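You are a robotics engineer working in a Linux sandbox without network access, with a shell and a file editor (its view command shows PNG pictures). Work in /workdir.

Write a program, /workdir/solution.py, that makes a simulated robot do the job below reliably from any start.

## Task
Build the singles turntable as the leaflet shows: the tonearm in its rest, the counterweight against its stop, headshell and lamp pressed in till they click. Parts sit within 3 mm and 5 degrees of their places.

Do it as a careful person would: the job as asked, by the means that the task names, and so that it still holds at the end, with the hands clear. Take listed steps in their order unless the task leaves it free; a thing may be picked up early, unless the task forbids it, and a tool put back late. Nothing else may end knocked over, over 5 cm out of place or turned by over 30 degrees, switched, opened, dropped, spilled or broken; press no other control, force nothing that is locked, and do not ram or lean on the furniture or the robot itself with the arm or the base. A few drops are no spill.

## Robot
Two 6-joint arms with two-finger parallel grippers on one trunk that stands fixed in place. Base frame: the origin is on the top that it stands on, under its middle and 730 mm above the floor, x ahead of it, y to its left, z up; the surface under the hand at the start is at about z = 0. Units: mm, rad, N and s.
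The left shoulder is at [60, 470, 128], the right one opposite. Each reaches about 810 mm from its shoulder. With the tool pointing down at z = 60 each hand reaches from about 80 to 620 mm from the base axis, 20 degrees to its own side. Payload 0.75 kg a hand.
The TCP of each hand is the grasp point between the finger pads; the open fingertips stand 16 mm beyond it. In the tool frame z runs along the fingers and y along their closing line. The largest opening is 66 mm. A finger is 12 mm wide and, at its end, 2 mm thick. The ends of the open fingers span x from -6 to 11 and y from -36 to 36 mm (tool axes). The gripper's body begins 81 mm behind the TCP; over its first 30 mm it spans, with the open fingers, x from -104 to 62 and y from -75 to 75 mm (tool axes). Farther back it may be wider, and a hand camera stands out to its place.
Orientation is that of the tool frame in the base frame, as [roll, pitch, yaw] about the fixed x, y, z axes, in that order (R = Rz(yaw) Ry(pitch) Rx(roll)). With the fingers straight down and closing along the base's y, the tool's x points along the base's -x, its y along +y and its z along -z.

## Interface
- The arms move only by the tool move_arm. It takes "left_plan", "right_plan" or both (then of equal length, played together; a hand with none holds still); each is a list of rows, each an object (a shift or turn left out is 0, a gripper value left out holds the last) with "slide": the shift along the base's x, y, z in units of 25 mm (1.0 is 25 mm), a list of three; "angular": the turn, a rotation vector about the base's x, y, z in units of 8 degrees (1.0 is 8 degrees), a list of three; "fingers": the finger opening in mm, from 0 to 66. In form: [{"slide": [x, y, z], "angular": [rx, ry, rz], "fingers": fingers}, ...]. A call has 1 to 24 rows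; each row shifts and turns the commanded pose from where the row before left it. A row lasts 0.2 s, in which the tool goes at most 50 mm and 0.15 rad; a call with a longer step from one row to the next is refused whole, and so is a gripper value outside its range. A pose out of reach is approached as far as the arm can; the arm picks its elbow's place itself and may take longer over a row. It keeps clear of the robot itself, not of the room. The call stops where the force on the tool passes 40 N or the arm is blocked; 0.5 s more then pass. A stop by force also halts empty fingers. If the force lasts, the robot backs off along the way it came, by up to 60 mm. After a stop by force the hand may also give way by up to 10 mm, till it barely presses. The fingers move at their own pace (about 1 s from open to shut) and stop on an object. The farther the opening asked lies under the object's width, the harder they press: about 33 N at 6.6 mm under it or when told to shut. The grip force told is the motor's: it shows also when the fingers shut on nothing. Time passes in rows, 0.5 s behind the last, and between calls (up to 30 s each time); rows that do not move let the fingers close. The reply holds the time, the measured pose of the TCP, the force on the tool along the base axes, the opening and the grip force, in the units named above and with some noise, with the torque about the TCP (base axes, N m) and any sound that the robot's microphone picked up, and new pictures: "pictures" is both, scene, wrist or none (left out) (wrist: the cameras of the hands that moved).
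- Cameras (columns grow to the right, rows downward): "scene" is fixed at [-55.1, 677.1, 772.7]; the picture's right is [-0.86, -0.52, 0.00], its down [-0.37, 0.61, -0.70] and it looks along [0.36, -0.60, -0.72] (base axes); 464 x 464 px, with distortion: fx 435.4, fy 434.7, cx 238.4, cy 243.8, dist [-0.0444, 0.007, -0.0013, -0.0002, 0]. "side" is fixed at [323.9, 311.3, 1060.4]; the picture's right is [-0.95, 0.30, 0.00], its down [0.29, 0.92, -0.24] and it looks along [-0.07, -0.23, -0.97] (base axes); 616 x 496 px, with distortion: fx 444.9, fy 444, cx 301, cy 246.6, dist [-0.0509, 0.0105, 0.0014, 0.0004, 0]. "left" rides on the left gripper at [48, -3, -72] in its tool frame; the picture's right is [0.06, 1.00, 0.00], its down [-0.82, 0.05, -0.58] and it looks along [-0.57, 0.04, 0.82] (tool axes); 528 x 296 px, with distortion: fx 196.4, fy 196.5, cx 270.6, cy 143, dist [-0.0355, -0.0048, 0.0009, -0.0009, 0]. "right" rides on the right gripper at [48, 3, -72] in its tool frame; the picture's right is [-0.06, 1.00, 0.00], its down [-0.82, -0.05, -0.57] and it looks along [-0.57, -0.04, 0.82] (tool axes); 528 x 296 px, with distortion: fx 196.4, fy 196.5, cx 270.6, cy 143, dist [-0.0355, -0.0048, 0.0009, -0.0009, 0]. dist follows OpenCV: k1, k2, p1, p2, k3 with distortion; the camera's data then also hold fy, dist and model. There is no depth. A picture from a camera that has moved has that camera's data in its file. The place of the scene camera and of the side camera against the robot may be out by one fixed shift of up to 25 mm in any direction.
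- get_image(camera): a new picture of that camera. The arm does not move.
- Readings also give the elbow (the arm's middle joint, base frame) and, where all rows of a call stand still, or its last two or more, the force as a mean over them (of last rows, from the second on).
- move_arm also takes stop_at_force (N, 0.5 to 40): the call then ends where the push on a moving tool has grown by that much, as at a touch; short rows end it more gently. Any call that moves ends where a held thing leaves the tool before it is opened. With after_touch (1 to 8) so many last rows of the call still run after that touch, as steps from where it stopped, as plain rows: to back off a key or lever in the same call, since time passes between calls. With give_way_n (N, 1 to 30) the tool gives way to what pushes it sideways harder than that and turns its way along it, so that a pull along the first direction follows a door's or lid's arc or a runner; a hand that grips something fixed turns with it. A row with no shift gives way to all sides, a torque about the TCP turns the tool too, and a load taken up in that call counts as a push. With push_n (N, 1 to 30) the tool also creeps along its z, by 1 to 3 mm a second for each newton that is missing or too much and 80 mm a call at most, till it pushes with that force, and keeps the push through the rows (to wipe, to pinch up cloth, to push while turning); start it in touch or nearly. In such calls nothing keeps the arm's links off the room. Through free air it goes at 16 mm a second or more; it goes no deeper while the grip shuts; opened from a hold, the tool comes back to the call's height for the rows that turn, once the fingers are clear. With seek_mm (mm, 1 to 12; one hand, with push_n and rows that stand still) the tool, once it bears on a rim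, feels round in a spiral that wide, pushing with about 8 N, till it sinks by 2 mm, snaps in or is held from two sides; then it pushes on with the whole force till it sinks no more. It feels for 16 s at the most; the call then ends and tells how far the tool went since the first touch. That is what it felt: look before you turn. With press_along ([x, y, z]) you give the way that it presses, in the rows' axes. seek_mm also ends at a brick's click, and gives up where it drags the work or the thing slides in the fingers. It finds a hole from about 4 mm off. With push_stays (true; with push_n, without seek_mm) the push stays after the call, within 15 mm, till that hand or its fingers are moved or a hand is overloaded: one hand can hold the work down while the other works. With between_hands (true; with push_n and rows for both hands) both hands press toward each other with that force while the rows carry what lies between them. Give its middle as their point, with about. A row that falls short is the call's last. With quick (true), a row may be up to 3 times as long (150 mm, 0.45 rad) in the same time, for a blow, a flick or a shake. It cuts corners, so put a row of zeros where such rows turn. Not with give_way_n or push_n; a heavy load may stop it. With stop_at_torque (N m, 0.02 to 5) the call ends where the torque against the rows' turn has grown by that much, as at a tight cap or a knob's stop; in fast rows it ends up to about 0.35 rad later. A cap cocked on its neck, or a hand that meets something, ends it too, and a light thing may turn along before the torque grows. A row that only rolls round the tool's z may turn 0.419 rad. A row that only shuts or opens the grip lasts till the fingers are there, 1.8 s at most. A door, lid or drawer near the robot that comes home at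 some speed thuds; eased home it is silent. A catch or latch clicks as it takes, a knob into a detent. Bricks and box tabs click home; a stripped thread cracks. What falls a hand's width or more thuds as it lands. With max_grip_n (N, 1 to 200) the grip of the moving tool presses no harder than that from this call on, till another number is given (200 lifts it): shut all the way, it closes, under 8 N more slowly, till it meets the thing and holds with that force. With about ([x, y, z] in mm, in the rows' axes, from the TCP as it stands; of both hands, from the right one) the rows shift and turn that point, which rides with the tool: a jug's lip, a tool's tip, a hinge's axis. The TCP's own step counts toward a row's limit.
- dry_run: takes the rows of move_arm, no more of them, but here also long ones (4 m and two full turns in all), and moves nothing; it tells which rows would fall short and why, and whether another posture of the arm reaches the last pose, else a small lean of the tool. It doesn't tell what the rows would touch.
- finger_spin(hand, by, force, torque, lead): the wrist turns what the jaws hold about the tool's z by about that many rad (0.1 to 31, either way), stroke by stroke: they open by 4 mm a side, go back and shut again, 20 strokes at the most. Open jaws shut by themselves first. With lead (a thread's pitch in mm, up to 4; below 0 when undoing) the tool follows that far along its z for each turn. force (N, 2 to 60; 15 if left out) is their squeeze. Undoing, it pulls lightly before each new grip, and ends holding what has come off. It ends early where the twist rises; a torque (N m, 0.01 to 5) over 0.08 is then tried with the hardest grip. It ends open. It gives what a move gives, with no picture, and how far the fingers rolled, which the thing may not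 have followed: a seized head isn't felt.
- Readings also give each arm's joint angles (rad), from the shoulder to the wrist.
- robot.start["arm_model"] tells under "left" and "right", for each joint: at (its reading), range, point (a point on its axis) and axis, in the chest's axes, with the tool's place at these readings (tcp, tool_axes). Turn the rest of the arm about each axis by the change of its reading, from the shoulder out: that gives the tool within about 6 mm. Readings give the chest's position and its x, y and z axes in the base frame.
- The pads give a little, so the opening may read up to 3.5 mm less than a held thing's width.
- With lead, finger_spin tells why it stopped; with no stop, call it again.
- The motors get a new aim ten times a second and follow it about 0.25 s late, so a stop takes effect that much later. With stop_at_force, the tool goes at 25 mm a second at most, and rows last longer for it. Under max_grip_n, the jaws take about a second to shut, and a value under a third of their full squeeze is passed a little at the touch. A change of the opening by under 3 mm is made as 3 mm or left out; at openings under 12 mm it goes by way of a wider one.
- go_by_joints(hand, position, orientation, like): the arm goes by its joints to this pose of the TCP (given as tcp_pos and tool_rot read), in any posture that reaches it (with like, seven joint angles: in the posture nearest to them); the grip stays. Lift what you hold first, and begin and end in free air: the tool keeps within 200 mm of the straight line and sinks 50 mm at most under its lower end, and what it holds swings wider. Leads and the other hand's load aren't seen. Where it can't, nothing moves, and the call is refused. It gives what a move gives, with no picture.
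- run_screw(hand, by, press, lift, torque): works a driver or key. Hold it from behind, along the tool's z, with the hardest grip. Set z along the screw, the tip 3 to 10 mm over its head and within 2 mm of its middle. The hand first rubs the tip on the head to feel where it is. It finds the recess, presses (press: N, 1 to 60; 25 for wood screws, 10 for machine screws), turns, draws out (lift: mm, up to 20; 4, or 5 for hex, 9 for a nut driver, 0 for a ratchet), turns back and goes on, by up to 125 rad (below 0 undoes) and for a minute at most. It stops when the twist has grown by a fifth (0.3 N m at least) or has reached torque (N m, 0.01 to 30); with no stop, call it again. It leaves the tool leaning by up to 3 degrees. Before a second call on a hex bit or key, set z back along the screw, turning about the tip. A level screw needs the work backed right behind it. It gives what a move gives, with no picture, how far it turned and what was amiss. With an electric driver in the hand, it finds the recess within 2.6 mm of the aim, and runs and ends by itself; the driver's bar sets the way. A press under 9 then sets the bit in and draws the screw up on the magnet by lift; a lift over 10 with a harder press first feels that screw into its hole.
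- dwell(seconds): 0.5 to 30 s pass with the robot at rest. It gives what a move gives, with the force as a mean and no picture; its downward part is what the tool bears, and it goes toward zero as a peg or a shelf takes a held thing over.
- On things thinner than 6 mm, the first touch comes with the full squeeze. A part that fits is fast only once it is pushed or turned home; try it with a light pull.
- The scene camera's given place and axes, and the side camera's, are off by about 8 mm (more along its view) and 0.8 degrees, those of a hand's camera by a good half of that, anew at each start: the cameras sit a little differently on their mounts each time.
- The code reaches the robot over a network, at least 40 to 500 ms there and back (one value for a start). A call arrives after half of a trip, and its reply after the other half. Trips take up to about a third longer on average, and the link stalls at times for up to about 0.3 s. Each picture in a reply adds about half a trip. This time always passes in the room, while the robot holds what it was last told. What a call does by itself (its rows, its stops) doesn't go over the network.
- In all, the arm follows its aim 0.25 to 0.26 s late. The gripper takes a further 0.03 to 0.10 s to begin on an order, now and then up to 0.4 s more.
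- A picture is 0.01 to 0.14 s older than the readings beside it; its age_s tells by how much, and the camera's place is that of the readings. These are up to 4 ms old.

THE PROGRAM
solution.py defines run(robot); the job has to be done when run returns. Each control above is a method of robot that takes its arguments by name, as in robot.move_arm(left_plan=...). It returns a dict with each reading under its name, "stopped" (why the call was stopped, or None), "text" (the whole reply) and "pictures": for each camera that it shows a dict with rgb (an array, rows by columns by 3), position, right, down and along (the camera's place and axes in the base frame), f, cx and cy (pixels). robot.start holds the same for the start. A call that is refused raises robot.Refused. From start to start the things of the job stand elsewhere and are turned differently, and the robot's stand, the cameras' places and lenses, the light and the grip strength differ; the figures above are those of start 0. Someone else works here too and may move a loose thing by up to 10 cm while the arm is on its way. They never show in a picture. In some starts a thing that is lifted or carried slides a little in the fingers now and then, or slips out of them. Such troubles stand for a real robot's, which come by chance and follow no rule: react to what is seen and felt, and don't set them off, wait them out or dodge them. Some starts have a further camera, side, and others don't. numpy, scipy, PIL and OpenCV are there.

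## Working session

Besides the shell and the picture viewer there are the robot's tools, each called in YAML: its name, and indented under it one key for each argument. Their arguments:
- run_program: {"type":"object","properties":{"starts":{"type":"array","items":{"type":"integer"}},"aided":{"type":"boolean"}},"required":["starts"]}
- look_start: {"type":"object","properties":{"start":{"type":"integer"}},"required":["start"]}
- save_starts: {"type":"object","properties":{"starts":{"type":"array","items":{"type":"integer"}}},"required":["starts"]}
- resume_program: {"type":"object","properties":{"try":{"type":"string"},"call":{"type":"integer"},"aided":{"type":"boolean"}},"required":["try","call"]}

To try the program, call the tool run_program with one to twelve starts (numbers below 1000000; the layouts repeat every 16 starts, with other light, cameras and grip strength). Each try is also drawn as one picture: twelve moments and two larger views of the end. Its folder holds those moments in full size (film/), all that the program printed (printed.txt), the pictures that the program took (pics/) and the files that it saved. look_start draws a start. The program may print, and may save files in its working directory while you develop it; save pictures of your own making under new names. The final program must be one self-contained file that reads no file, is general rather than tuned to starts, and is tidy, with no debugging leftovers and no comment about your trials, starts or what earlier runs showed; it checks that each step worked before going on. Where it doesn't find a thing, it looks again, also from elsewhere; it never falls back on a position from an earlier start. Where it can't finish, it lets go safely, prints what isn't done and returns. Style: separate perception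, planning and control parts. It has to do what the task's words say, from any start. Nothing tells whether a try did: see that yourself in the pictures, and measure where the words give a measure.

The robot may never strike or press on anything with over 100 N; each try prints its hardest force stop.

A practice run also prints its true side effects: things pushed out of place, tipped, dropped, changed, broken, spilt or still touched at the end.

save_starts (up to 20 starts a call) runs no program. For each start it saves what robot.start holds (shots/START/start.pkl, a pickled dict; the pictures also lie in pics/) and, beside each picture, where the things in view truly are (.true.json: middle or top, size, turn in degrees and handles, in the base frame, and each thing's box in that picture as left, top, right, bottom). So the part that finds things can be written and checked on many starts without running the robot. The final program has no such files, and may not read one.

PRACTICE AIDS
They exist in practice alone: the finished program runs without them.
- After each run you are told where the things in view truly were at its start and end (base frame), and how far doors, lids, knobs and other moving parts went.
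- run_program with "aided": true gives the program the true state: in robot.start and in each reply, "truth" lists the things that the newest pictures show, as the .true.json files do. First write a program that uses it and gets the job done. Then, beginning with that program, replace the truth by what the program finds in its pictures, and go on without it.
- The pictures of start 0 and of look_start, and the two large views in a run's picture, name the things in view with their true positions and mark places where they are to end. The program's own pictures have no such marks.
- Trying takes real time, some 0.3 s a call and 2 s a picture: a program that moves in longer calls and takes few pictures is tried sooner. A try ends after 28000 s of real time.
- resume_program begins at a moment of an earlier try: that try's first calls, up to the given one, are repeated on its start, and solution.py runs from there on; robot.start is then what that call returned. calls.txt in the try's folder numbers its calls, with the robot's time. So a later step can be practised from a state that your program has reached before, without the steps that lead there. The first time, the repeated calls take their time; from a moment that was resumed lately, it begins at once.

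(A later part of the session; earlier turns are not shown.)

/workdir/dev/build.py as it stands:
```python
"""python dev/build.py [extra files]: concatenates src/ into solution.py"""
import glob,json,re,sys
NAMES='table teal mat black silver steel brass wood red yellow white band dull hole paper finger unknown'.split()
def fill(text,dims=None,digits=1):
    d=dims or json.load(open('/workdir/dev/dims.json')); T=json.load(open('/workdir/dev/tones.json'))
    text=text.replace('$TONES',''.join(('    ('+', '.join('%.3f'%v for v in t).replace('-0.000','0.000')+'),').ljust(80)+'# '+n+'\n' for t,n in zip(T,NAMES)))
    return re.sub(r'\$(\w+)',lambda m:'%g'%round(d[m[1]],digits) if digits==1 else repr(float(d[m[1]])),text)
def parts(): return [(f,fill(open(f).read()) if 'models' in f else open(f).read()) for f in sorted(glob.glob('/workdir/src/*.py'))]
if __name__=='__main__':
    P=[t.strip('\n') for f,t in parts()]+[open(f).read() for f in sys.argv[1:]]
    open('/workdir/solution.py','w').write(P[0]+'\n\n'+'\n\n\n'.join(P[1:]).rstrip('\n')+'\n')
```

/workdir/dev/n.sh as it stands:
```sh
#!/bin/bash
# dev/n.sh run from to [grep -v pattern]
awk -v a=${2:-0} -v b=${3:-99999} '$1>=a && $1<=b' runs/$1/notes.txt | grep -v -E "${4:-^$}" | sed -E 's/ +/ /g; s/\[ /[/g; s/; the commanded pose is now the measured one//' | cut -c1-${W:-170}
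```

run_program:
  starts: [1000,1001,1002,1003,1004,1005,1006,1007,1008,1009,1010,1011]
  aided: false

```text
start 1000: the program ran to its end; ended at 785 s after 329 calls; force stops 0; side effects: none; picture: runs/030_start1000/film.png
truly, at the start (base frame, mm): spoked platter middle [348.0, 411.0, 12.0], turned -10.0 degrees; spindle hub middle [168.0, -198.0, 39.0], turned -64.0 degrees; tonearm middle [410.0, -333.0, 45.0], turned -92.0 degrees; centre adapter middle [170.0, -12.0, 8.0], turned 4.0 degrees; counterweight middle [465.0, -266.0, 32.0], turned -92.0 degrees; headshell middle [323.0, -260.0, 35.0], turned -92.0 degrees; stylus lamp middle [361.0, -207.0, 24.0], turned -69.0 degrees; turntable plinth middle [325.0, 50.0, 54.0], turned -90.0 degrees; parts board middle [395.0, -258.0, 31.0], turned -92.0 degrees; turntable leaflet middle [655.0, -49.0, 133.0], turned -86.0 degrees
truly, at the end (base frame, mm): spoked platter middle [330.0, 91.0, 66.0], turned -45.0 degrees; spindle hub middle [330.0, 90.0, 61.0], turned 85.0 degrees; tonearm middle [357.0, -55.0, 91.0], turned -90.0 degrees; centre adapter middle [329.0, 90.0, 86.0], turned -42.0 degrees; counterweight middle [426.0, -55.0, 101.0], turned -90.0 degrees; headshell middle [253.0, -54.0, 97.0], turned -90.0 degrees; stylus lamp middle [228.0, 15.0, 71.0], turned -163.0 degrees; parts board middle [395.0, -258.0, 31.0], turned -92.0 degrees
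The turntable is built.

start 1001: the program ran to its end; ended at 864 s after 348 calls; force stops 0; side effects: none; picture: runs/030_start1001/film.png
truly, at the start (base frame, mm): spoked platter middle [238.0, 302.0, 12.0], turned 58.0 degrees; spindle hub middle [402.0, -424.0, 39.0], turned -104.0 degrees; tonearm middle [278.0, -386.0, 45.0], turned -105.0 degrees; centre adapter middle [419.0, -307.0, 17.0], turned -22.0 degrees; counterweight middle [347.0, -333.0, 32.0], turned -105.0 degrees; headshell middle [211.0, -295.0, 35.0], turned -105.0 degrees; stylus lamp middle [311.0, -168.0, 7.0], turned -47.0 degrees; turntable plinth middle [275.0, 0.0, 54.0], turned -90.0 degrees; parts board middle [281.0, -309.0, 31.0], turned -105.0 degrees; turntable leaflet middle [585.0, 59.0, 133.0], turned -92.0 degrees
truly, at the end (base frame, mm): spoked platter middle [280.0, 41.0, 66.0], turned 31.0 degrees; spindle hub middle [280.0, 40.0, 61.0], turned -58.0 degrees; tonearm middle [307.0, -105.0, 91.0], turned -90.0 degrees; centre adapter middle [280.0, 40.0, 86.0], turned 55.0 degrees; counterweight middle [376.0, -105.0, 101.0], turned -90.0 degrees; headshell middle [203.0, -104.0, 97.0], turned -90.0 degrees; stylus lamp middle [178.0, -35.0, 71.0], turned -157.0 degrees; parts board middle [281.0, -309.0, 31.0], turned -106.0 degrees
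The turntable is built.

start 1002: the program ran to its end; ended at 1991 s after 740 calls; force stops 0; side effects: none; picture: runs/030_start1002/film.png
truly, at the start (base frame, mm): spoked platter middle [330.0, 376.0, 12.0], turned 8.0 degrees; spindle hub middle [364.0, -175.0, 36.0], turned -68.0 degrees; tonearm middle [267.0, -314.0, 45.0], turned -90.0 degrees; centre adapter middle [69.0, -117.0, 8.0], turned -46.0 degrees; counterweight middle [319.0, -245.0, 32.0], turned -90.0 degrees; headshell middle [177.0, -244.0, 35.0], turned -90.0 degrees; stylus lamp middle [214.0, -169.0, 23.0], turned -11.0 degrees; turntable plinth middle [225.0, 100.0, 54.0], turned -90.0 degrees; turntable leaflet middle [557.0, 130.0, 133.0], turned -87.0 degrees; parts board middle [249.0, -239.0, 31.0], turned -90.0 degrees
truly, at the end (base frame, mm): spoked platter middle [231.0, 140.0, 66.0], turned -60.0 degrees; spindle hub middle [230.0, 140.0, 61.0], turned -162.0 degrees; tonearm middle [257.0, -5.0, 91.0], turned -90.0 degrees; centre adapter middle [230.0, 140.0, 86.0], turned -151.0 degrees; counterweight middle [326.0, -5.0, 101.0], turned -90.0 degrees; headshell middle [153.0, -4.0, 97.0], turned -90.0 degrees; stylus lamp middle [-82.0, 104.0, 8.0], turned 18.0 degrees; parts board middle [251.0, -245.0, 31.0], turned -90.0 degrees; turntable plinth middle [225.0, 100.0, 54.0], turned -90.0 degrees
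Trouble: the left hand does not come to rest where it should.
Trouble: the left hand does not come to rest where it should.
Trouble: the lamp has not gone onto its seat.
Trouble: the lamp has shifted in the fingers.
Trouble: the lamp has not gone onto its seat.
Trouble: the lamp is nowhere to be seen.
Trouble: the lamp is nowhere to be seen.
Trouble: the lamp is nowhere to be seen.
Not done: lamp.

start 1003: the program ran to its end; ended at 808 s after 348 calls; force stops 0; side effects: none; picture: runs/030_start1003/film.png
truly, at the start (base frame, mm): spoked platter middle [290.0, 367.0, 12.0], turned 145.0 degrees; spindle hub middle [59.0, -223.0, 39.0], turned 5.0 degrees; tonearm middle [286.0, -391.0, 45.0], turned -81.0 degrees; centre adapter middle [394.0, -120.0, 8.0], turned 165.0 degrees; counterweight middle [328.0, -315.0, 32.0], turned -81.0 degrees; headshell middle [188.0, -335.0, 35.0], turned -81.0 degrees; stylus lamp middle [274.0, -193.0, 7.0], turned 98.0 degrees; parts board middle [258.0, -319.0, 31.0], turned -81.0 degrees; turntable leaflet middle [555.0, -81.0, 133.0], turned -92.0 degrees
truly, at the end (base frame, mm): spoked platter middle [231.0, 40.0, 66.0], turned 120.0 degrees; spindle hub middle [230.0, 40.0, 61.0], turned 21.0 degrees; tonearm middle [257.0, -105.0, 91.0], turned -90.0 degrees; centre adapter middle [231.0, 40.0, 86.0], turned -105.0 degrees; counterweight middle [326.0, -105.0, 101.0], turned -90.0 degrees; headshell middle [153.0, -106.0, 97.0], turned -90.0 degrees; stylus lamp middle [128.0, -35.0, 71.0], turned 14.0 degrees; parts board middle [258.0, -319.0, 31.0], turned -81.0 degrees
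Trouble: the lamp does not seem to sit right.
The turntable is built.

start 1004: the program ran to its end; ended at 814 s after 344 calls; force stops 0; side effects: none; picture: runs/030_start1004/film.png
truly, at the start (base frame, mm): spoked platter middle [355.0, 379.0, 12.0], turned -16.0 degrees; spindle hub middle [403.0, -351.0, 39.0], turned 94.0 degrees; tonearm middle [386.0, -263.0, 45.0], turned -85.0 degrees; centre adapter middle [207.0, -106.0, 8.0], turned -177.0 degrees; counterweight middle [433.0, -190.0, 32.0], turned -85.0 degrees; headshell middle [291.0, -201.0, 35.0], turned -85.0 degrees; stylus lamp middle [330.0, -124.0, 23.0], turned -34.0 degrees; turntable plinth middle [325.0, 100.0, 54.0], turned -90.0 degrees; parts board middle [362.0, -190.0, 31.0], turned -85.0 degrees; turntable leaflet middle [609.0, 170.0, 133.0], turned -93.0 degrees
truly, at the end (base frame, mm): spoked platter middle [330.0, 141.0, 66.0], turned -60.0 degrees; spindle hub middle [330.0, 140.0, 61.0], turned -116.0 degrees; tonearm middle [358.0, -5.0, 91.0], turned -90.0 degrees; centre adapter middle [330.0, 140.0, 86.0], turned 153.0 degrees; counterweight middle [426.0, -5.0, 101.0], turned 90.0 degrees; headshell middle [254.0, -4.0, 97.0], turned -90.0 degrees; stylus lamp middle [228.0, 65.0, 71.0], turned -37.0 degrees; parts board middle [362.0, -190.0, 31.0], turned -85.0 degrees; turntable plinth middle [325.0, 100.0, 54.0], turned -90.0 degrees
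Trouble: the platter is no longer where it was.
The turntable is built.

start 1005: the program ran to its end; ended at 729 s after 285 calls; force stops 1, the hardest at 51 N; side effects: none; picture: runs/030_start1005/film.png
truly, at the start (base frame, mm): spoked platter middle [223.0, 260.0, 12.0], turned -115.0 degrees; spindle hub middle [336.0, -559.0, 39.0], turned 90.0 degrees; tonearm middle [343.0, -480.0, 45.0], turned -90.0 degrees; centre adapter middle [173.0, -313.0, 8.0], turned 59.0 degrees; counterweight middle [395.0, -411.0, 32.0], turned -90.0 degrees; headshell middle [254.0, -410.0, 35.0], turned -90.0 degrees; stylus lamp middle [308.0, -396.0, 24.0], turned -31.0 degrees; parts board middle [325.0, -405.0, 31.0], turned -90.0 degrees; turntable plinth middle [325.0, -100.0, 54.0], turned -90.0 degrees; turntable leaflet middle [632.0, -124.0, 133.0], turned -86.0 degrees
truly, at the end (base frame, mm): spoked platter middle [330.0, -60.0, 66.0], turned -150.0 degrees; spindle hub middle [330.0, -60.0, 61.0], turned 146.0 degrees; tonearm middle [357.0, -205.0, 91.0], turned -90.0 degrees; centre adapter middle [330.0, -60.0, 86.0], turned 74.0 degrees; counterweight middle [426.0, -205.0, 101.0], turned -90.0 degrees; headshell middle [253.0, -206.0, 97.0], turned -90.0 degrees; stylus lamp middle [228.0, -135.0, 71.0], turned -169.0 degrees; parts board middle [325.0, -405.0, 31.0], turned -90.0 degrees; turntable plinth middle [325.0, -100.0, 54.0], turned -90.0 degrees
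Trouble: the fingers have not got hold of the lamp.
The turntable is built.

start 1006: the program ran to its end; ended at 901 s after 349 calls; force stops 0; side effects: none; picture: runs/030_start1006/film.png
truly, at the start (base frame, mm): spoked platter middle [339.0, 394.0, 12.0], turned -47.0 degrees; spindle hub middle [510.0, -81.0, 25.0], turned 108.0 degrees; tonearm middle [428.0, -276.0, 45.0], turned -70.0 degrees; centre adapter middle [401.0, -343.0, 8.0], turned 102.0 degrees; counterweight middle [454.0, -193.0, 32.0], turned -70.0 degrees; headshell middle [321.0, -240.0, 35.0], turned -70.0 degrees; stylus lamp middle [358.0, -125.0, 24.0], turned -46.0 degrees; turntable plinth middle [325.0, 100.0, 54.0], turned -90.0 degrees; parts board middle [387.0, -211.0, 31.0], turned -70.0 degrees; turntable leaflet middle [670.0, 113.0, 133.0], turned -89.0 degrees
truly, at the end (base frame, mm): spoked platter middle [330.0, 141.0, 66.0], turned -44.0 degrees; spindle hub middle [330.0, 140.0, 61.0], turned -127.0 degrees; tonearm middle [357.0, -5.0, 91.0], turned -90.0 degrees; centre adapter middle [330.0, 140.0, 86.0], turned 31.0 degrees; counterweight middle [426.0, -5.0, 101.0], turned -90.0 degrees; headshell middle [253.0, -6.0, 97.0], turned -90.0 degrees; stylus lamp middle [228.0, 65.0, 71.0], turned -62.0 degrees; parts board middle [386.0, -211.0, 31.0], turned -70.0 degrees; turntable plinth middle [325.0, 100.0, 54.0], turned -90.0 degrees
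The turntable is built.

start 1007: the program ran to its end; ended at 732 s after 311 calls; force stops 0; side effects: none; picture: runs/030_start1007/film.png
truly, at the start (base frame, mm): spoked platter middle [283.0, 293.0, 12.0], turned 164.0 degrees; spindle hub middle [329.0, -243.0, 41.0], turned -152.0 degrees; tonearm middle [364.0, -416.0, 45.0], turned -77.0 degrees; centre adapter middle [440.0, -224.0, 16.0], turned -149.0 degrees; counterweight middle [400.0, -337.0, 32.0], turned -77.0 degrees; headshell middle [262.0, -368.0, 35.0], turned -77.0 degrees; stylus lamp middle [216.0, -240.0, 7.0], turned -49.0 degrees; turntable plinth middle [275.0, 0.0, 54.0], turned -90.0 degrees; parts board middle [330.0, -347.0, 31.0], turned -77.0 degrees; turntable leaflet middle [570.0, 80.0, 133.0], turned -82.0 degrees
truly, at the end (base frame, mm): spoked platter middle [280.0, 41.0, 66.0], turned 120.0 degrees; spindle hub middle [280.0, 40.0, 61.0], turned 77.0 degrees; tonearm middle [307.0, -105.0, 91.0], turned -90.0 degrees; centre adapter middle [280.0, 41.0, 86.0], turned -90.0 degrees; counterweight middle [376.0, -105.0, 101.0], turned -90.0 degrees; headshell middle [203.0, -104.0, 97.0], turned -90.0 degrees; stylus lamp middle [178.0, -35.0, 71.0], turned 70.0 degrees; parts board middle [330.0, -347.0, 31.0], turned -77.0 degrees
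The turntable is built.

start 1008: the program ran to its end; ended at 800 s after 320 calls; force stops 0; side effects: none; picture: runs/030_start1008/film.png
truly, at the start (base frame, mm): spoked platter middle [340.0, 432.0, 12.0], turned 85.0 degrees; spindle hub middle [498.0, -244.0, 39.0], turned -92.0 degrees; tonearm middle [376.0, -308.0, 45.0], turned -78.0 degrees; centre adapter middle [159.0, -10.0, 8.0], turned 97.0 degrees; counterweight middle [413.0, -229.0, 32.0], turned -78.0 degrees; headshell middle [274.0, -259.0, 35.0], turned -78.0 degrees; stylus lamp middle [320.0, -232.0, 24.0], turned 74.0 degrees; parts board middle [343.0, -238.0, 31.0], turned -78.0 degrees; turntable plinth middle [325.0, 100.0, 54.0], turned -90.0 degrees; turntable leaflet middle [599.0, 159.0, 133.0], turned -96.0 degrees
truly, at the end (base frame, mm): spoked platter middle [329.0, 140.0, 66.0], turned 45.0 degrees; spindle hub middle [330.0, 140.0, 61.0], turned -31.0 degrees; tonearm middle [358.0, -5.0, 91.0], turned -90.0 degrees; centre adapter middle [330.0, 140.0, 86.0], turned 82.0 degrees; counterweight middle [426.0, -5.0, 101.0], turned 90.0 degrees; headshell middle [253.0, -4.0, 97.0], turned -90.0 degrees; stylus lamp middle [228.0, 65.0, 71.0], turned -68.0 degrees; parts board middle [343.0, -239.0, 31.0], turned -78.0 degrees; turntable plinth middle [325.0, 100.0, 54.0], turned -90.0 degrees
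The turntable is built.

start 1009: the program ran to its end; ended at 830 s after 326 calls; force stops 0; side effects: none; picture: runs/030_start1009/film.png
truly, at the start (base frame, mm): spoked platter middle [295.0, 387.0, 12.0], turned -83.0 degrees; spindle hub middle [89.0, -98.0, 39.0], turned 179.0 degrees; tonearm middle [242.0, -280.0, 45.0], turned -90.0 degrees; centre adapter middle [237.0, -346.0, 8.0], turned -163.0 degrees; counterweight middle [295.0, -211.0, 32.0], turned -90.0 degrees; headshell middle [154.0, -210.0, 35.0], turned -90.0 degrees; stylus lamp middle [206.0, -124.0, 24.0], turned -90.0 degrees; turntable plinth middle [225.0, 100.0, 54.0], turned -90.0 degrees; parts board middle [225.0, -205.0, 31.0], turned -90.0 degrees; turntable leaflet middle [537.0, 23.0, 133.0], turned -83.0 degrees
truly, at the end (base frame, mm): spoked platter middle [230.0, 141.0, 66.0], turned -150.0 degrees; spindle hub middle [230.0, 140.0, 61.0], turned -121.0 degrees; tonearm middle [257.0, -5.0, 91.0], turned -90.0 degrees; centre adapter middle [230.0, 140.0, 86.0], turned 153.0 degrees; counterweight middle [326.0, -5.0, 101.0], turned -90.0 degrees; headshell middle [153.0, -4.0, 97.0], turned -90.0 degrees; stylus lamp middle [128.0, 65.0, 71.0], turned -66.0 degrees; parts board middle [225.0, -205.0, 31.0], turned -90.0 degrees; turntable plinth middle [225.0, 100.0, 54.0], turned -90.0 degrees
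The turntable is built.

start 1010: the program ran to its end; ended at 982 s after 381 calls; force stops 0; side effects: none; picture: runs/030_start1010/film.png
truly, at the start (base frame, mm): spoked platter middle [155.0, 270.0, 12.0], turned -92.0 degrees; spindle hub middle [442.0, -92.0, 39.0], turned 60.0 degrees; tonearm middle [324.0, -465.0, 45.0], turned -84.0 degrees; centre adapter middle [319.0, -230.0, 8.0], turned -167.0 degrees; counterweight middle [369.0, -391.0, 32.0], turned -84.0 degrees; headshell middle [228.0, -405.0, 35.0], turned -84.0 degrees; stylus lamp middle [268.0, -314.0, 23.0], turned -73.0 degrees; parts board middle [299.0, -393.0, 31.0], turned -84.0 degrees
truly, at the end (base frame, mm): spoked platter middle [280.0, -10.0, 66.0], turned -90.0 degrees; spindle hub middle [280.0, -10.0, 61.0], turned -153.0 degrees; tonearm middle [307.0, -155.0, 91.0], turned -90.0 degrees; centre adapter middle [280.0, -9.0, 86.0], turned 75.0 degrees; counterweight middle [376.0, -155.0, 101.0], turned -90.0 degrees; headshell middle [203.0, -156.0, 97.0], turned -90.0 degrees; stylus lamp middle [178.0, -85.0, 71.0], turned -86.0 degrees; parts board middle [299.0, -393.0, 31.0], turned -84.0 degrees
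Trouble: the weight has slipped out of the fingers.
The turntable is built.

start 1011: the program ran to its end; ended at 772 s after 326 calls; force stops 0; side effects: none; picture: runs/030_start1011/film.png
truly, at the start (base frame, mm): spoked platter middle [247.0, 395.0, 12.0], turned -104.0 degrees; spindle hub middle [495.0, 38.0, 39.0], turned -77.0 degrees; tonearm middle [333.0, -307.0, 45.0], turned -86.0 degrees; centre adapter middle [482.0, -122.0, 8.0], turned -91.0 degrees; counterweight middle [381.0, -234.0, 32.0], turned -86.0 degrees; headshell middle [240.0, -243.0, 35.0], turned -86.0 degrees; stylus lamp middle [270.0, -79.0, 8.0], turned -171.0 degrees; turntable plinth middle [325.0, 100.0, 54.0], turned -90.0 degrees; parts board middle [311.0, -233.0, 31.0], turned -86.0 degrees; turntable leaflet middle [664.0, 54.0, 133.0], turned -92.0 degrees
truly, at the end (base frame, mm): spoked platter middle [330.0, 141.0, 66.0], turned -135.0 degrees; spindle hub middle [330.0, 140.0, 61.0], turned -93.0 degrees; tonearm middle [357.0, -5.0, 91.0], turned -90.0 degrees; centre adapter middle [330.0, 141.0, 86.0], turned -75.0 degrees; counterweight middle [426.0, -5.0, 101.0], turned -90.0 degrees; headshell middle [253.0, -4.0, 97.0], turned -90.0 degrees; stylus lamp middle [228.0, 65.0, 71.0], turned 139.0 degrees; parts board middle [311.0, -234.0, 31.0], turned -86.0 degrees; turntable plinth middle [325.0, 100.0, 54.0], turned -90.0 degrees
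Trouble: the lamp has slipped out of the fingers.
The turntable is built.
```

View /workdir/runs/030_start1002/film.png

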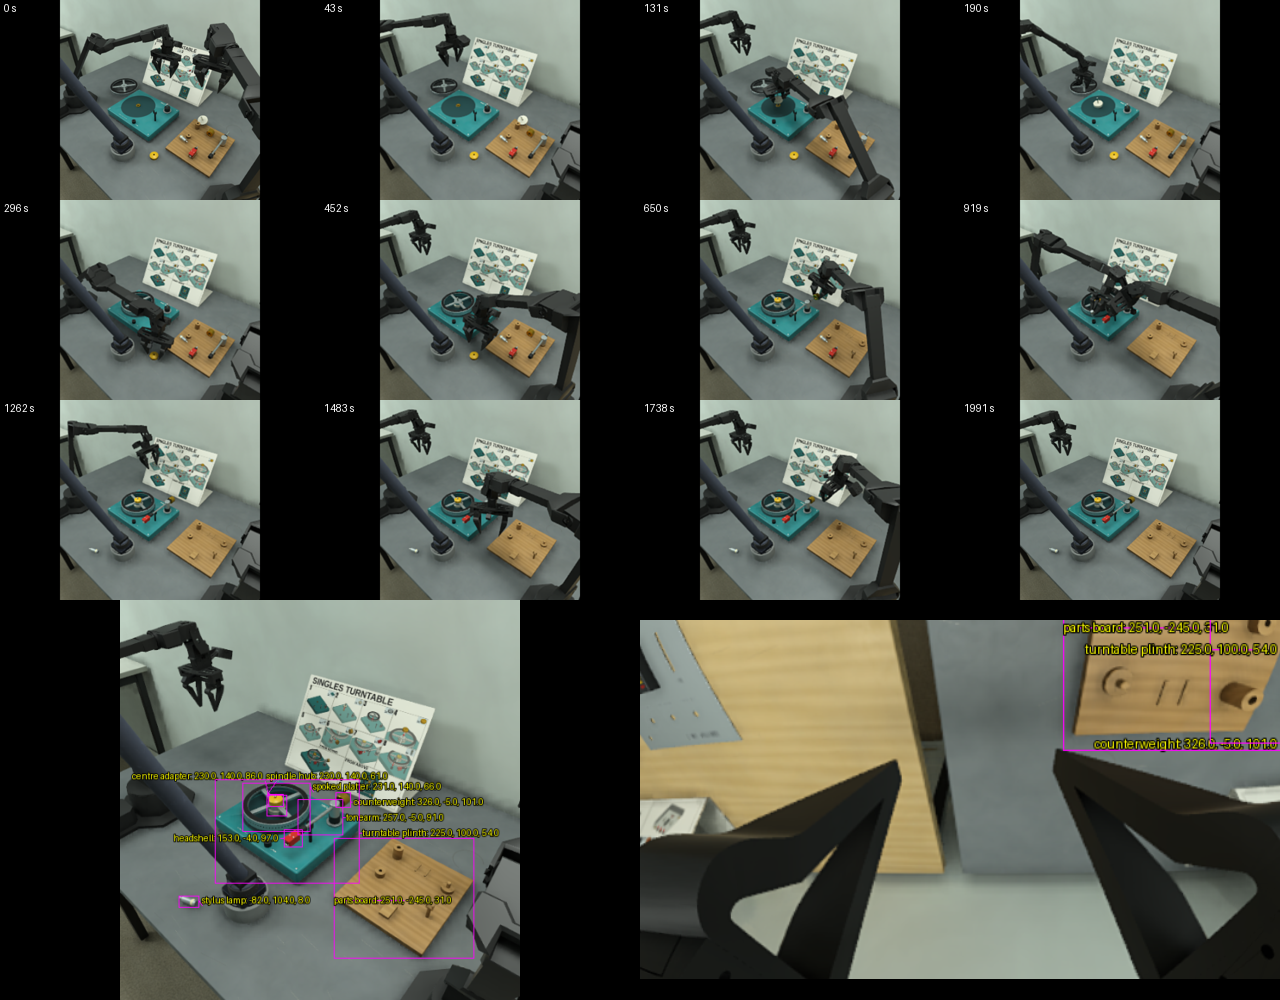

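```bash
cd /workdir; ls runs/030_start1002 | head; ls runs/030_start1002/pics | wc -l; cat runs/030_start1002/printed.txt; sed -n 255,420p runs/030_start1002/calls.txt | cut -c1-200
```

```text
calls.txt
film
film.png
pics
printed.txt
solution.py
494
Trouble: the left hand does not come to rest where it should.
Trouble: the left hand does not come to rest where it should.
Trouble: the lamp has not gone onto its seat.
Trouble: the lamp has shifted in the fingers.
Trouble: the lamp has not gone onto its seat.
Trouble: the lamp is nowhere to be seen.
Trouble: the lamp is nowhere to be seen.
Trouble: the lamp is nowhere to be seen.
Not done: lamp.
255 697.6 s get_image
256 700.0 s move_arm
257 701.4 s move_arm
258 703.6 s move_arm
259 703.7 s get_image
260 708.2 s move_arm
261 708.2 s get_image
262 710.6 s move_arm
263 710.7 s get_image
264 713.3 s move_arm
265 715.3 s move_arm
266 717.3 s move_arm
267 720.1 s move_arm
268 720.9 s go_by_joints
269 721.0 s get_image
270 724.5 s move_arm
271 726.3 s move_arm
272 727.9 s move_arm
273 729.5 s move_arm
274 730.3 s go_by_joints
275 731.7 s move_arm
276 734.4 s move_arm
277 734.4 s get_image
278 739.2 s move_arm
279 740.7 s move_arm
280 740.8 s get_image
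281 747.0 s move_arm
282 747.1 s get_image
283 781.9 s move_arm
284 787.5 s move_arm
285 790.1 s move_arm
286 791.5 s move_arm
287 791.6 s get_image
288 793.7 s move_arm
289 793.8 s get_image
290 796.5 s move_arm
291 799.5 s move_arm
292 802.5 s move_arm
293 805.5 s move_arm
294 808.5 s move_arm
295 811.5 s move_arm
296 814.5 s move_arm
297 815.7 s move_arm
298 818.1 s move_arm
299 818.2 s get_image
300 825.4 s move_arm
301 827.8 s move_arm
302 827.9 s get_image
303 836.3 s move_arm
304 838.1 s move_arm
305 838.2 s get_image
306 845.6 s move_arm
307 847.4 s move_arm
308 850.2 s move_arm
309 850.3 s get_image
310 853.4 s move_arm
311 856.0 s move_arm
312 858.8 s move_arm
313 859.6 s go_by_joints
314 859.7 s get_image
315 862.6 s move_arm
316 865.2 s move_arm
317 868.0 s move_arm
318 868.9 s go_by_joints
319 868.9 s get_image
320 871.9 s move_arm
321 877.5 s move_arm
322 881.5 s move_arm
323 887.1 s move_arm
324 888.1 s move_arm
325 888.2 s get_image
326 894.0 s move_arm
327 896.4 s move_arm
328 896.5 s get_image
329 905.0 s move_arm
330 906.0 s move_arm
331 911.7 s move_arm
332 912.5 s move_arm
333 912.6 s get_image
334 918.5 s move_arm
335 918.6 s get_image
336 925.8 s move_arm
337 927.6 s move_arm
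338 927.7 s get_image
339 931.8 s move_arm
340 934.4 s move_arm
341 937.2 s move_arm
342 938.0 s go_by_joints
343 938.1 s get_image
344 942.7 s move_arm
345 945.3 s move_arm
346 947.9 s move_arm
347 950.5 s move_arm
348 953.3 s move_arm
349 954.1 s go_by_joints
350 954.2 s get_image
351 959.1 s move_arm
352 961.9 s move_arm
353 962.7 s go_by_joints
354 962.8 s get_image
355 967.6 s move_arm
356 970.2 s move_arm
357 973.0 s move_arm
358 973.9 s go_by_joints
359 974.0 s get_image
360 978.9 s move_arm
361 981.5 s move_arm
362 984.3 s move_arm
363 985.1 s go_by_joints
364 985.2 s get_image
365 990.1 s move_arm
366 992.9 s move_arm
367 993.8 s go_by_joints
368 993.9 s get_image
369 997.2 s move_arm
370 1002.9 s move_arm
371 1003.6 s move_arm
372 1009.3 s move_arm
373 1010.3 s move_arm
374 1010.4 s get_image
375 1016.3 s move_arm
376 1018.7 s move_arm
377 1018.8 s get_image
378 1027.8 s move_arm
379 1028.6 s move_arm
380 1034.1 s move_arm
381 1035.3 s move_arm
382 1035.4 s get_image
383 1042.2 s move_arm
384 1046.2 s move_arm
385 1046.3 s get_image
386 1054.1 s move_arm
387 1058.1 s move_arm
388 1059.5 s move_arm
389 1059.6 s get_image
390 1061.3 s move_arm
391 1061.4 s get_image
392 1064.2 s move_arm
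393 1067.0 s move_arm
394 1067.8 s go_by_joints
395 1067.9 s get_image
396 1070.0 s move_arm
397 1071.6 s move_arm
398 1073.0 s move_arm
399 1073.9 s go_by_joints
400 1075.1 s move_arm
401 1077.7 s move_arm
402 1077.8 s get_image
403 1082.5 s move_arm
404 1082.5 s get_image
405 1087.7 s move_arm
406 1089.0 s move_arm
407 1089.1 s get_image
408 1095.8 s move_arm
409 1097.6 s move_arm
410 1097.7 s get_image
411 1108.3 s move_arm
412 1108.4 s get_image
413 1114.5 s move_arm
414 1114.6 s get_image
415 1122.7 s move_arm
416 1122.8 s get_image
417 1127.2 s move_arm
418 1127.3 s get_image
419 1130.8 s move_arm
420 1131.0 s get_image
```

```bash
cd /workdir && cat dev/p1.py; ls runs/030_start1002/pics | sed -n 150,260p | tr '\n' ' '; cat dev/m.sh
```

```text
# dev/p1.py run calls... : raw pictures
import sys; sys.path.insert(0,'/workdir/dev')
from core import *
run=sys.argv[1]; log,_=load_rec(run); ims=[]
for c in map(int,sys.argv[2:]):
    for h,p in log[c][2]['pictures'].items():
        im=np.ascontiguousarray(np.array(p['rgb'])[:,:,::-1]); im=cv2.resize(im,None,fx=1.4,fy=1.4,interpolation=cv2.INTER_CUBIC); cv2.putText(im,f'{c} {h}',(2,12),0,0.45,(0,255,255)); ims.append(im)
mont(ims,2,1,'pics/m.png')
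290_right.png 292_right.json 292_right.png 296_right.json 296_right.png 298_right.json 298_right.png 300_right.json 300_right.png 306_right.json 306_right.png 315_right.json 315_right.png 318_right.json 318_right.png 320_right.json 320_right.png 326_left.json 326_left.png 328_left.json 328_left.png 338_left.json 338_left.png 342_left.json 342_left.png 345_right.json 345_right.png 349_left.json 349_left.png 354_left.json 354_left.png 360_left.json 360_left.png 366_right.json 366_right.png 369_right.json 369_right.png 374_left.json 374_left.png 377_right.json 377_right.png 380_left.json 380_left.png 385_left.json 385_left.png 392_left.json 392_left.png 396_left.json 396_left.png 402_left.json 402_left.png 407_left.json 407_left.png 411_left.json 411_left.png 417_right.json 417_right.png 421_right.json 421_right.png 426_left.json 426_left.png 429_right.json 429_right.png 433_left.json 433_left.png 435_left.json 435_left.png 439_left.json 439_left.png 447_left.json 447_left.png 449_left.json 449_left.png 452_left.json 452_left.png 455_left.json 455_left.png 457_left.json 457_left.png 459_left.json 459_left.png 461_left.json 461_left.png 463_left.json 463_left.png 466_left.json 466_left.png 470_right.json 470_right.png 472_right.json 472_right.png 474_right.json 474_right.png 477_left.json 477_left.png 479_left.json 479_left.png 481_left.json 481_left.png 483_left.json 483_left.png 485_left.json 485_left.png 489_right.json 489_right.png 491_right.json 491_right.png 494_left.json 494_left.png 496_left.json 496_left.png #!/bin/bash
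# dev/m.sh run from to [keep-supports regex] [grep -v]: compact notes
dev/n.sh $1 $2 $3 "=track [a-z]+ *$|${5:-^$}" | cat >/dev/null
awk -v a=${2:-0} -v b=${3:-99999} '$1>=a && $1<=b' runs/$1/notes.txt | grep -v -E "=track [a-z]+ *$|${5:-^$}" | python -c "
import sys,re
keep='${4:-zzz}'
for l in sys.stdin:
    l=re.sub(r'\b(plin|boar|plat|tone|weig|hub|adap|leaf|head|lamp)(\d+)/\d+!? ?',lambda m:m[0] if re.search(keep,m[1]) or '!' in m[0] else '',l)
    l=re.sub(r' +',' ',l).replace('[ ','[').replace('true-est','t-e').replace(' tilt ',' t'); l=re.sub(r' \(\d+s\)| yaw \S+| [a-z]+ at ',' ',l)
    print(l.rstrip()[:${W:-170}])
"
```

```bash
cd /workdir && python dev/build.py dev/trace.py && cat dev/cfg.json && cat dev/trace.py | head -120
```

```text
{}
# dev harness: records calls, traces job steps, replays an earlier record before going live
import pickle as _pickle, traceback as _tb, time as _time, json as _json, os as _os
np.set_printoptions(precision=1,suppress=True,linewidth=220)
_TRUE={'spoked platter':'platter','spindle hub':'hub','tonearm':'tonearm','centre adapter':'adapter','counterweight':'weight','headshell':'headshell','stylus lamp':'lamp','turntable plinth':'plinth','parts board':'board','turntable leaflet':'leaflet'}
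class Done(BaseException): pass
class Rec:
    def __init__(s,robot,old=None):
        s.robot=robot; s.old=old or []; s.start=old[0][2] if old else robot.start; s.Refused=robot.Refused if robot else ValueError
        s.log=[('start',{},s.start)]; s.notes=[]; s.depth=0; s.t0=_time.time(); s.truth={}; s.snaps=[]
    def __getattr__(s,n):
        def g(**k):
            if len(s.log)<len(s.old):
                n0,k0,r=s.old[len(s.log)]
                if n0!=n or set(k0)!=set(k): raise Done(f'replay differs at {len(s.log)}: {n0} {set(k0)} / {n} {set(k)}')
            elif s.robot is None: raise Done('end of record')
            else:
                try: r=getattr(s.robot,n)(**k)
                except s.Refused as e: r=('refused',str(e))
            s.log.append((n,k,r))
            if isinstance(r,tuple): s.note('REFUSED',r[1][:200]); raise s.Refused(r[1])
            for t in r.get('truth') or []: s.truth[_TRUE.get(t['name'],t['name'])]=t
            lines=[l for l in r.get('text','').split('\n') if l and not l.startswith(('time_s','left_','right_','chest','truth','left joints','right joints','stopped in'))]
            if n!='get_image' and (lines or r.get('stopped')): s.note('>>',(r.get('stopped') or '').replace('; the commanded pose is now the measured one','').replace('stopped in ',''),' | '.join(lines)[:400])
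            return r
        return g
    def note(s,*a):
        line=f'{len(s.log)-1:4d} '+' '*s.depth+' '.join(str(x) for x in a); s.notes.append(line)
        if s.robot is None and _os.environ.get('V'): print(line,flush=True)
    def save(s):
        for n,k,r in s.log:
            if isinstance(r,dict):
                for p in r.get('pictures',{}).values(): p['rgb']=np.asarray(p['rgb'],np.uint8)
        _pickle.dump((s.log,s.notes),open('rec.pkl','wb')); open('notes.txt','w').write('\n'.join(s.notes)+'\n')
REC=None; JOB=None
def _short(v):
    if isinstance(v,Stance): return f"<{v.hand} w{v.grip.width:g} d{v.grip.spot[2]:g} lean{degrees_between(v.tool.R[:,2],-Z):.0f} op{v.opening:.0f} c{v.cost:.1f}>"
    if isinstance(v,Misfit): return f'aside {v.aside:.1f} short {v.short:.1f} tilt {v.tilt:.1f}'
    if isinstance(v,Support): return f'{v.share*100:.0f}/{v.count:.0f}'
    if isinstance(v,Handover): return _short(v.giving)+_short(v.taking)+f' c{v.cost:.1f}'
    if isinstance(v,Pose): return str(v.t)
    if isinstance(v,(float,np.floating)): return f'{v:.2f}'
    if isinstance(v,tuple): return ' '.join(map(_short,v))
    if isinstance(v,(str,int,bool,np.bool_)): return str(v)
    if isinstance(v,dict) and v and isinstance(next(iter(v.values())),Support): return ' '.join(f'{k[:4]}{s.share*100:.0f}/{s.count:.0f}'+'!'*int(s.denies) for k,s in v.items() if s.count>8 and 'finger' not in k)
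    if isinstance(v,list) and v and isinstance(v[0],Sighting): return ' '.join(f'[m{f.merit:.0f} s{f.support.share:.2f}/{f.support.count:.0f} o{f.odds/max(f.pixels,1):.1f}]' for f in v[:3])
    return ''
def _where(name):
    W=JOB.world
    if name not in W.parent: return '-'
    P=JOB.motion.pose(name); c=P(SHAPES[name].centre)
    out=f'{name} at {c} tilt {degrees_between(P.R[:,2],Z):.1f}'
    if name in REC.truth: t=REC.truth[name]; out+=f" true-est {np.array(t['centre'])-c} tilt {t['tilt']} yaw {t['yaw']}"
    return out
def _trace(owner,name,enter=False,after=None):
    f=owner[name] if isinstance(owner,dict) else getattr(owner,name,None)
    if f is None: return
    def g(*a,**k):
        label=name+' '+' '.join(x for x in a if isinstance(x,str)); t=_time.time()
        if enter: REC.note(label,f'({_time.time()-REC.t0:.0f}s)'); REC.depth+=1
        try: r=f(*a,**k)
        except Unable as e:
            if not hasattr(e,'noted'): e.noted=1; REC.note('UNABLE',label,':',e)
            raise
        except Exception:
            if name in ('fit','review','put_down','withdraw','survey'): REC.note('CRASH',_tb.format_exc()[-700:].replace('\n',' / '))
            raise
        finally: REC.depth-=enter
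        extra=after(a,r) if after else ''
        if not enter or _short(r) or extra: REC.note('='+label,_short(r),extra,f'{_time.time()-t:.0f}s' if _time.time()-t>5 and not enter else '')
        return r
    if isinstance(owner,dict): owner[name]=g
    else: setattr(owner,name,g)
def _held(a,r):
    W=JOB.world; n=[n for n,p in W.parent.items() if p==a[1]]
    return '' if not n else f'| held {W.mean[n[0]].t} ax {W.mean[n[0]].R[:,2]*57.3} gap {JOB.arms.gap(a[1])} | '+_where(n[0])
import io as _io
class _P(_pickle.Pickler):
    def persistent_id(s,o): return o.__name__ if isinstance(o,type) and globals().get(o.__name__) is o and o.__module__==Pose.__module__ else 'REC' if o is REC else None
class _U(_pickle.Unpickler):
    def persistent_load(s,n): return globals()[n]
def snap(extra=None):
    if REC.robot is None: return
    with open(f'snap{len(REC.log)-1}.pkl','wb') as f: _P(f).dump((vars(JOB),extra))
def _snapping(owner,name):
    f=getattr(owner,name)
    def g(*a,**k): snap((name,a[1:])); return f(*a,**k)
    setattr(owner,name,g)
exec(open('/workdir/dev/hooks.py').read())
_run=run
def run(robot,old=None,cfg=None):
    global REC
    cfg=cfg or (_json.load(open('/workdir/dev/cfg.json')) if robot else {})
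    REC=Rec(robot,old); init=Job.__init__
    def grab(s,r):
        global JOB; JOB=s
        if not cfg.get('resume'): return init(s,r)
        state,extra=_U(open(f"/workdir/runs/{cfg['resume']}/snap{cfg['call']}.pkl",'rb')).load(); vars(s).update(state); s.seated=set(s.seated); vars(s.world).setdefault('shunned',{h:[] for h in HANDS}); s.clicked=set(state.get('clicked',state.get('pressed')))
        REC.log+=[('skipped',{},{})]*cfg['call']
        if cfg.get('exec'): exec(open('/workdir/dev/'+cfg['exec']).read(),globals()); experiment(s,*extra[1])
    Job.__init__=grab
    try: _run(REC)
    except Done as e: print(e)
    except Exception: REC.note(_tb.format_exc()[-900:]); print(_tb.format_exc().strip().split('\n')[-1])
    Job.__init__=init
    if robot: REC.note('END',f'{_time.time()-REC.t0:.0f}s'); REC.save()
```

run_program:
  starts: [1002,1005]
  aided: true

```text
start 1002: the program ran to its end; ended at 2678 s after 883 calls; force stops 8, the hardest at 46 N; side effects: none; picture: runs/031_start1002/film.png
truly, at the start (base frame, mm): spoked platter middle [330.0, 376.0, 12.0], turned 8.0 degrees; spindle hub middle [364.0, -175.0, 36.0], turned -68.0 degrees; tonearm middle [267.0, -314.0, 45.0], turned -90.0 degrees; centre adapter middle [69.0, -117.0, 8.0], turned -46.0 degrees; counterweight middle [319.0, -245.0, 32.0], turned -90.0 degrees; headshell middle [177.0, -244.0, 35.0], turned -90.0 degrees; stylus lamp middle [214.0, -169.0, 23.0], turned -11.0 degrees; turntable plinth middle [225.0, 100.0, 54.0], turned -90.0 degrees; turntable leaflet middle [557.0, 130.0, 133.0], turned -87.0 degrees; parts board middle [249.0, -239.0, 31.0], turned -90.0 degrees
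truly, at the end (base frame, mm): spoked platter middle [230.0, 141.0, 66.0], turned -44.0 degrees; spindle hub middle [230.0, 140.0, 61.0], turned -162.0 degrees; tonearm middle [257.0, -5.0, 91.0], turned -90.0 degrees; centre adapter middle [230.0, 140.0, 86.0], turned -151.0 degrees; counterweight middle [326.0, -5.0, 101.0], turned -90.0 degrees; headshell middle [153.0, -6.0, 97.0], turned -90.0 degrees; stylus lamp middle [128.0, 65.0, 72.0], turned -139.0 degrees; parts board middle [251.0, -246.0, 31.0], turned -90.0 degrees; turntable plinth middle [225.0, 100.0, 54.0], turned -90.0 degrees
Trouble: the left hand does not come to rest where it should.
Trouble: the fingers have not got hold of the adapter.
Trouble: the tonearm has shifted in the fingers.
Trouble: the lamp does not seem to sit right.
Trouble: the left arm has not got to where it was sent (stopped in row 2 (left hand): the force on the tool passed its limit at 44 N (the readings are from after the stop); the commanded pose is now the measured one).
Trouble: the left arm has not got to where it was sent (stopped in row 9 (left hand): the force on the tool passed its limit at 44 N (the readings are from after the stop); the commanded pose is now the measured one).
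Trouble: the left arm has not got to where it was sent (stopped in row 8 (left hand): the force on the tool passed its limit at 40 N (the readings are from after the stop); the commanded pose is now the measured one).
Trouble: the left arm has not got to where it was sent (stopped in row 7 (left hand): the force on the tool passed its limit at 42 N (the readings are from after the stop); the commanded pose is now the measured one).
Trouble: the left arm has not got to where it was sent (stopped in row 5 (left hand): the force on the tool passed its limit at 46 N (the readings are from after the stop); the commanded pose is now the measured one).
Trouble: the left arm has not got to where it was sent (stopped in row 1 (left hand): the force on the tool passed its limit at 40 N (the readings are from after the stop); the commanded pose is now the measured one).
Trouble: the lamp is no longer where it was.
Trouble: the left arm has not got to where it was sent (stopped in row 9 (left hand): the force on the tool passed its limit at 44 N (the readings are from after the stop); the commanded pose is now the measured one).
Trouble: the lamp cannot be seated as it is held.
Trouble: the lamp cannot be seated as it is held.
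Trouble: the lamp does not seem to sit right.
Not done: lamp.

start 1005: the program ran to its end; ended at 649 s after 275 calls; force stops 0; side effects: none; picture: runs/031_start1005/film.png
truly, at the start (base frame, mm): spoked platter middle [223.0, 260.0, 12.0], turned -115.0 degrees; spindle hub middle [336.0, -559.0, 39.0], turned 90.0 degrees; tonearm middle [343.0, -480.0, 45.0], turned -90.0 degrees; centre adapter middle [173.0, -313.0, 8.0], turned 59.0 degrees; counterweight middle [395.0, -411.0, 32.0], turned -90.0 degrees; headshell middle [254.0, -410.0, 35.0], turned -90.0 degrees; stylus lamp middle [308.0, -396.0, 24.0], turned -31.0 degrees; parts board middle [325.0, -405.0, 31.0], turned -90.0 degrees; turntable plinth middle [325.0, -100.0, 54.0], turned -90.0 degrees; turntable leaflet middle [632.0, -124.0, 133.0], turned -86.0 degrees
truly, at the end (base frame, mm): spoked platter middle [330.0, -60.0, 66.0], turned -150.0 degrees; spindle hub middle [330.0, -60.0, 61.0], turned 159.0 degrees; tonearm middle [357.0, -205.0, 91.0], turned -90.0 degrees; centre adapter middle [330.0, -60.0, 86.0], turned 74.0 degrees; counterweight middle [426.0, -205.0, 101.0], turned -90.0 degrees; headshell middle [253.0, -204.0, 97.0], turned -90.0 degrees; stylus lamp middle [228.0, -135.0, 71.0], turned 132.0 degrees; parts board middle [325.0, -405.0, 31.0], turned -90.0 degrees; turntable plinth middle [325.0, -100.0, 54.0], turned -90.0 degrees
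The turntable is built.
```

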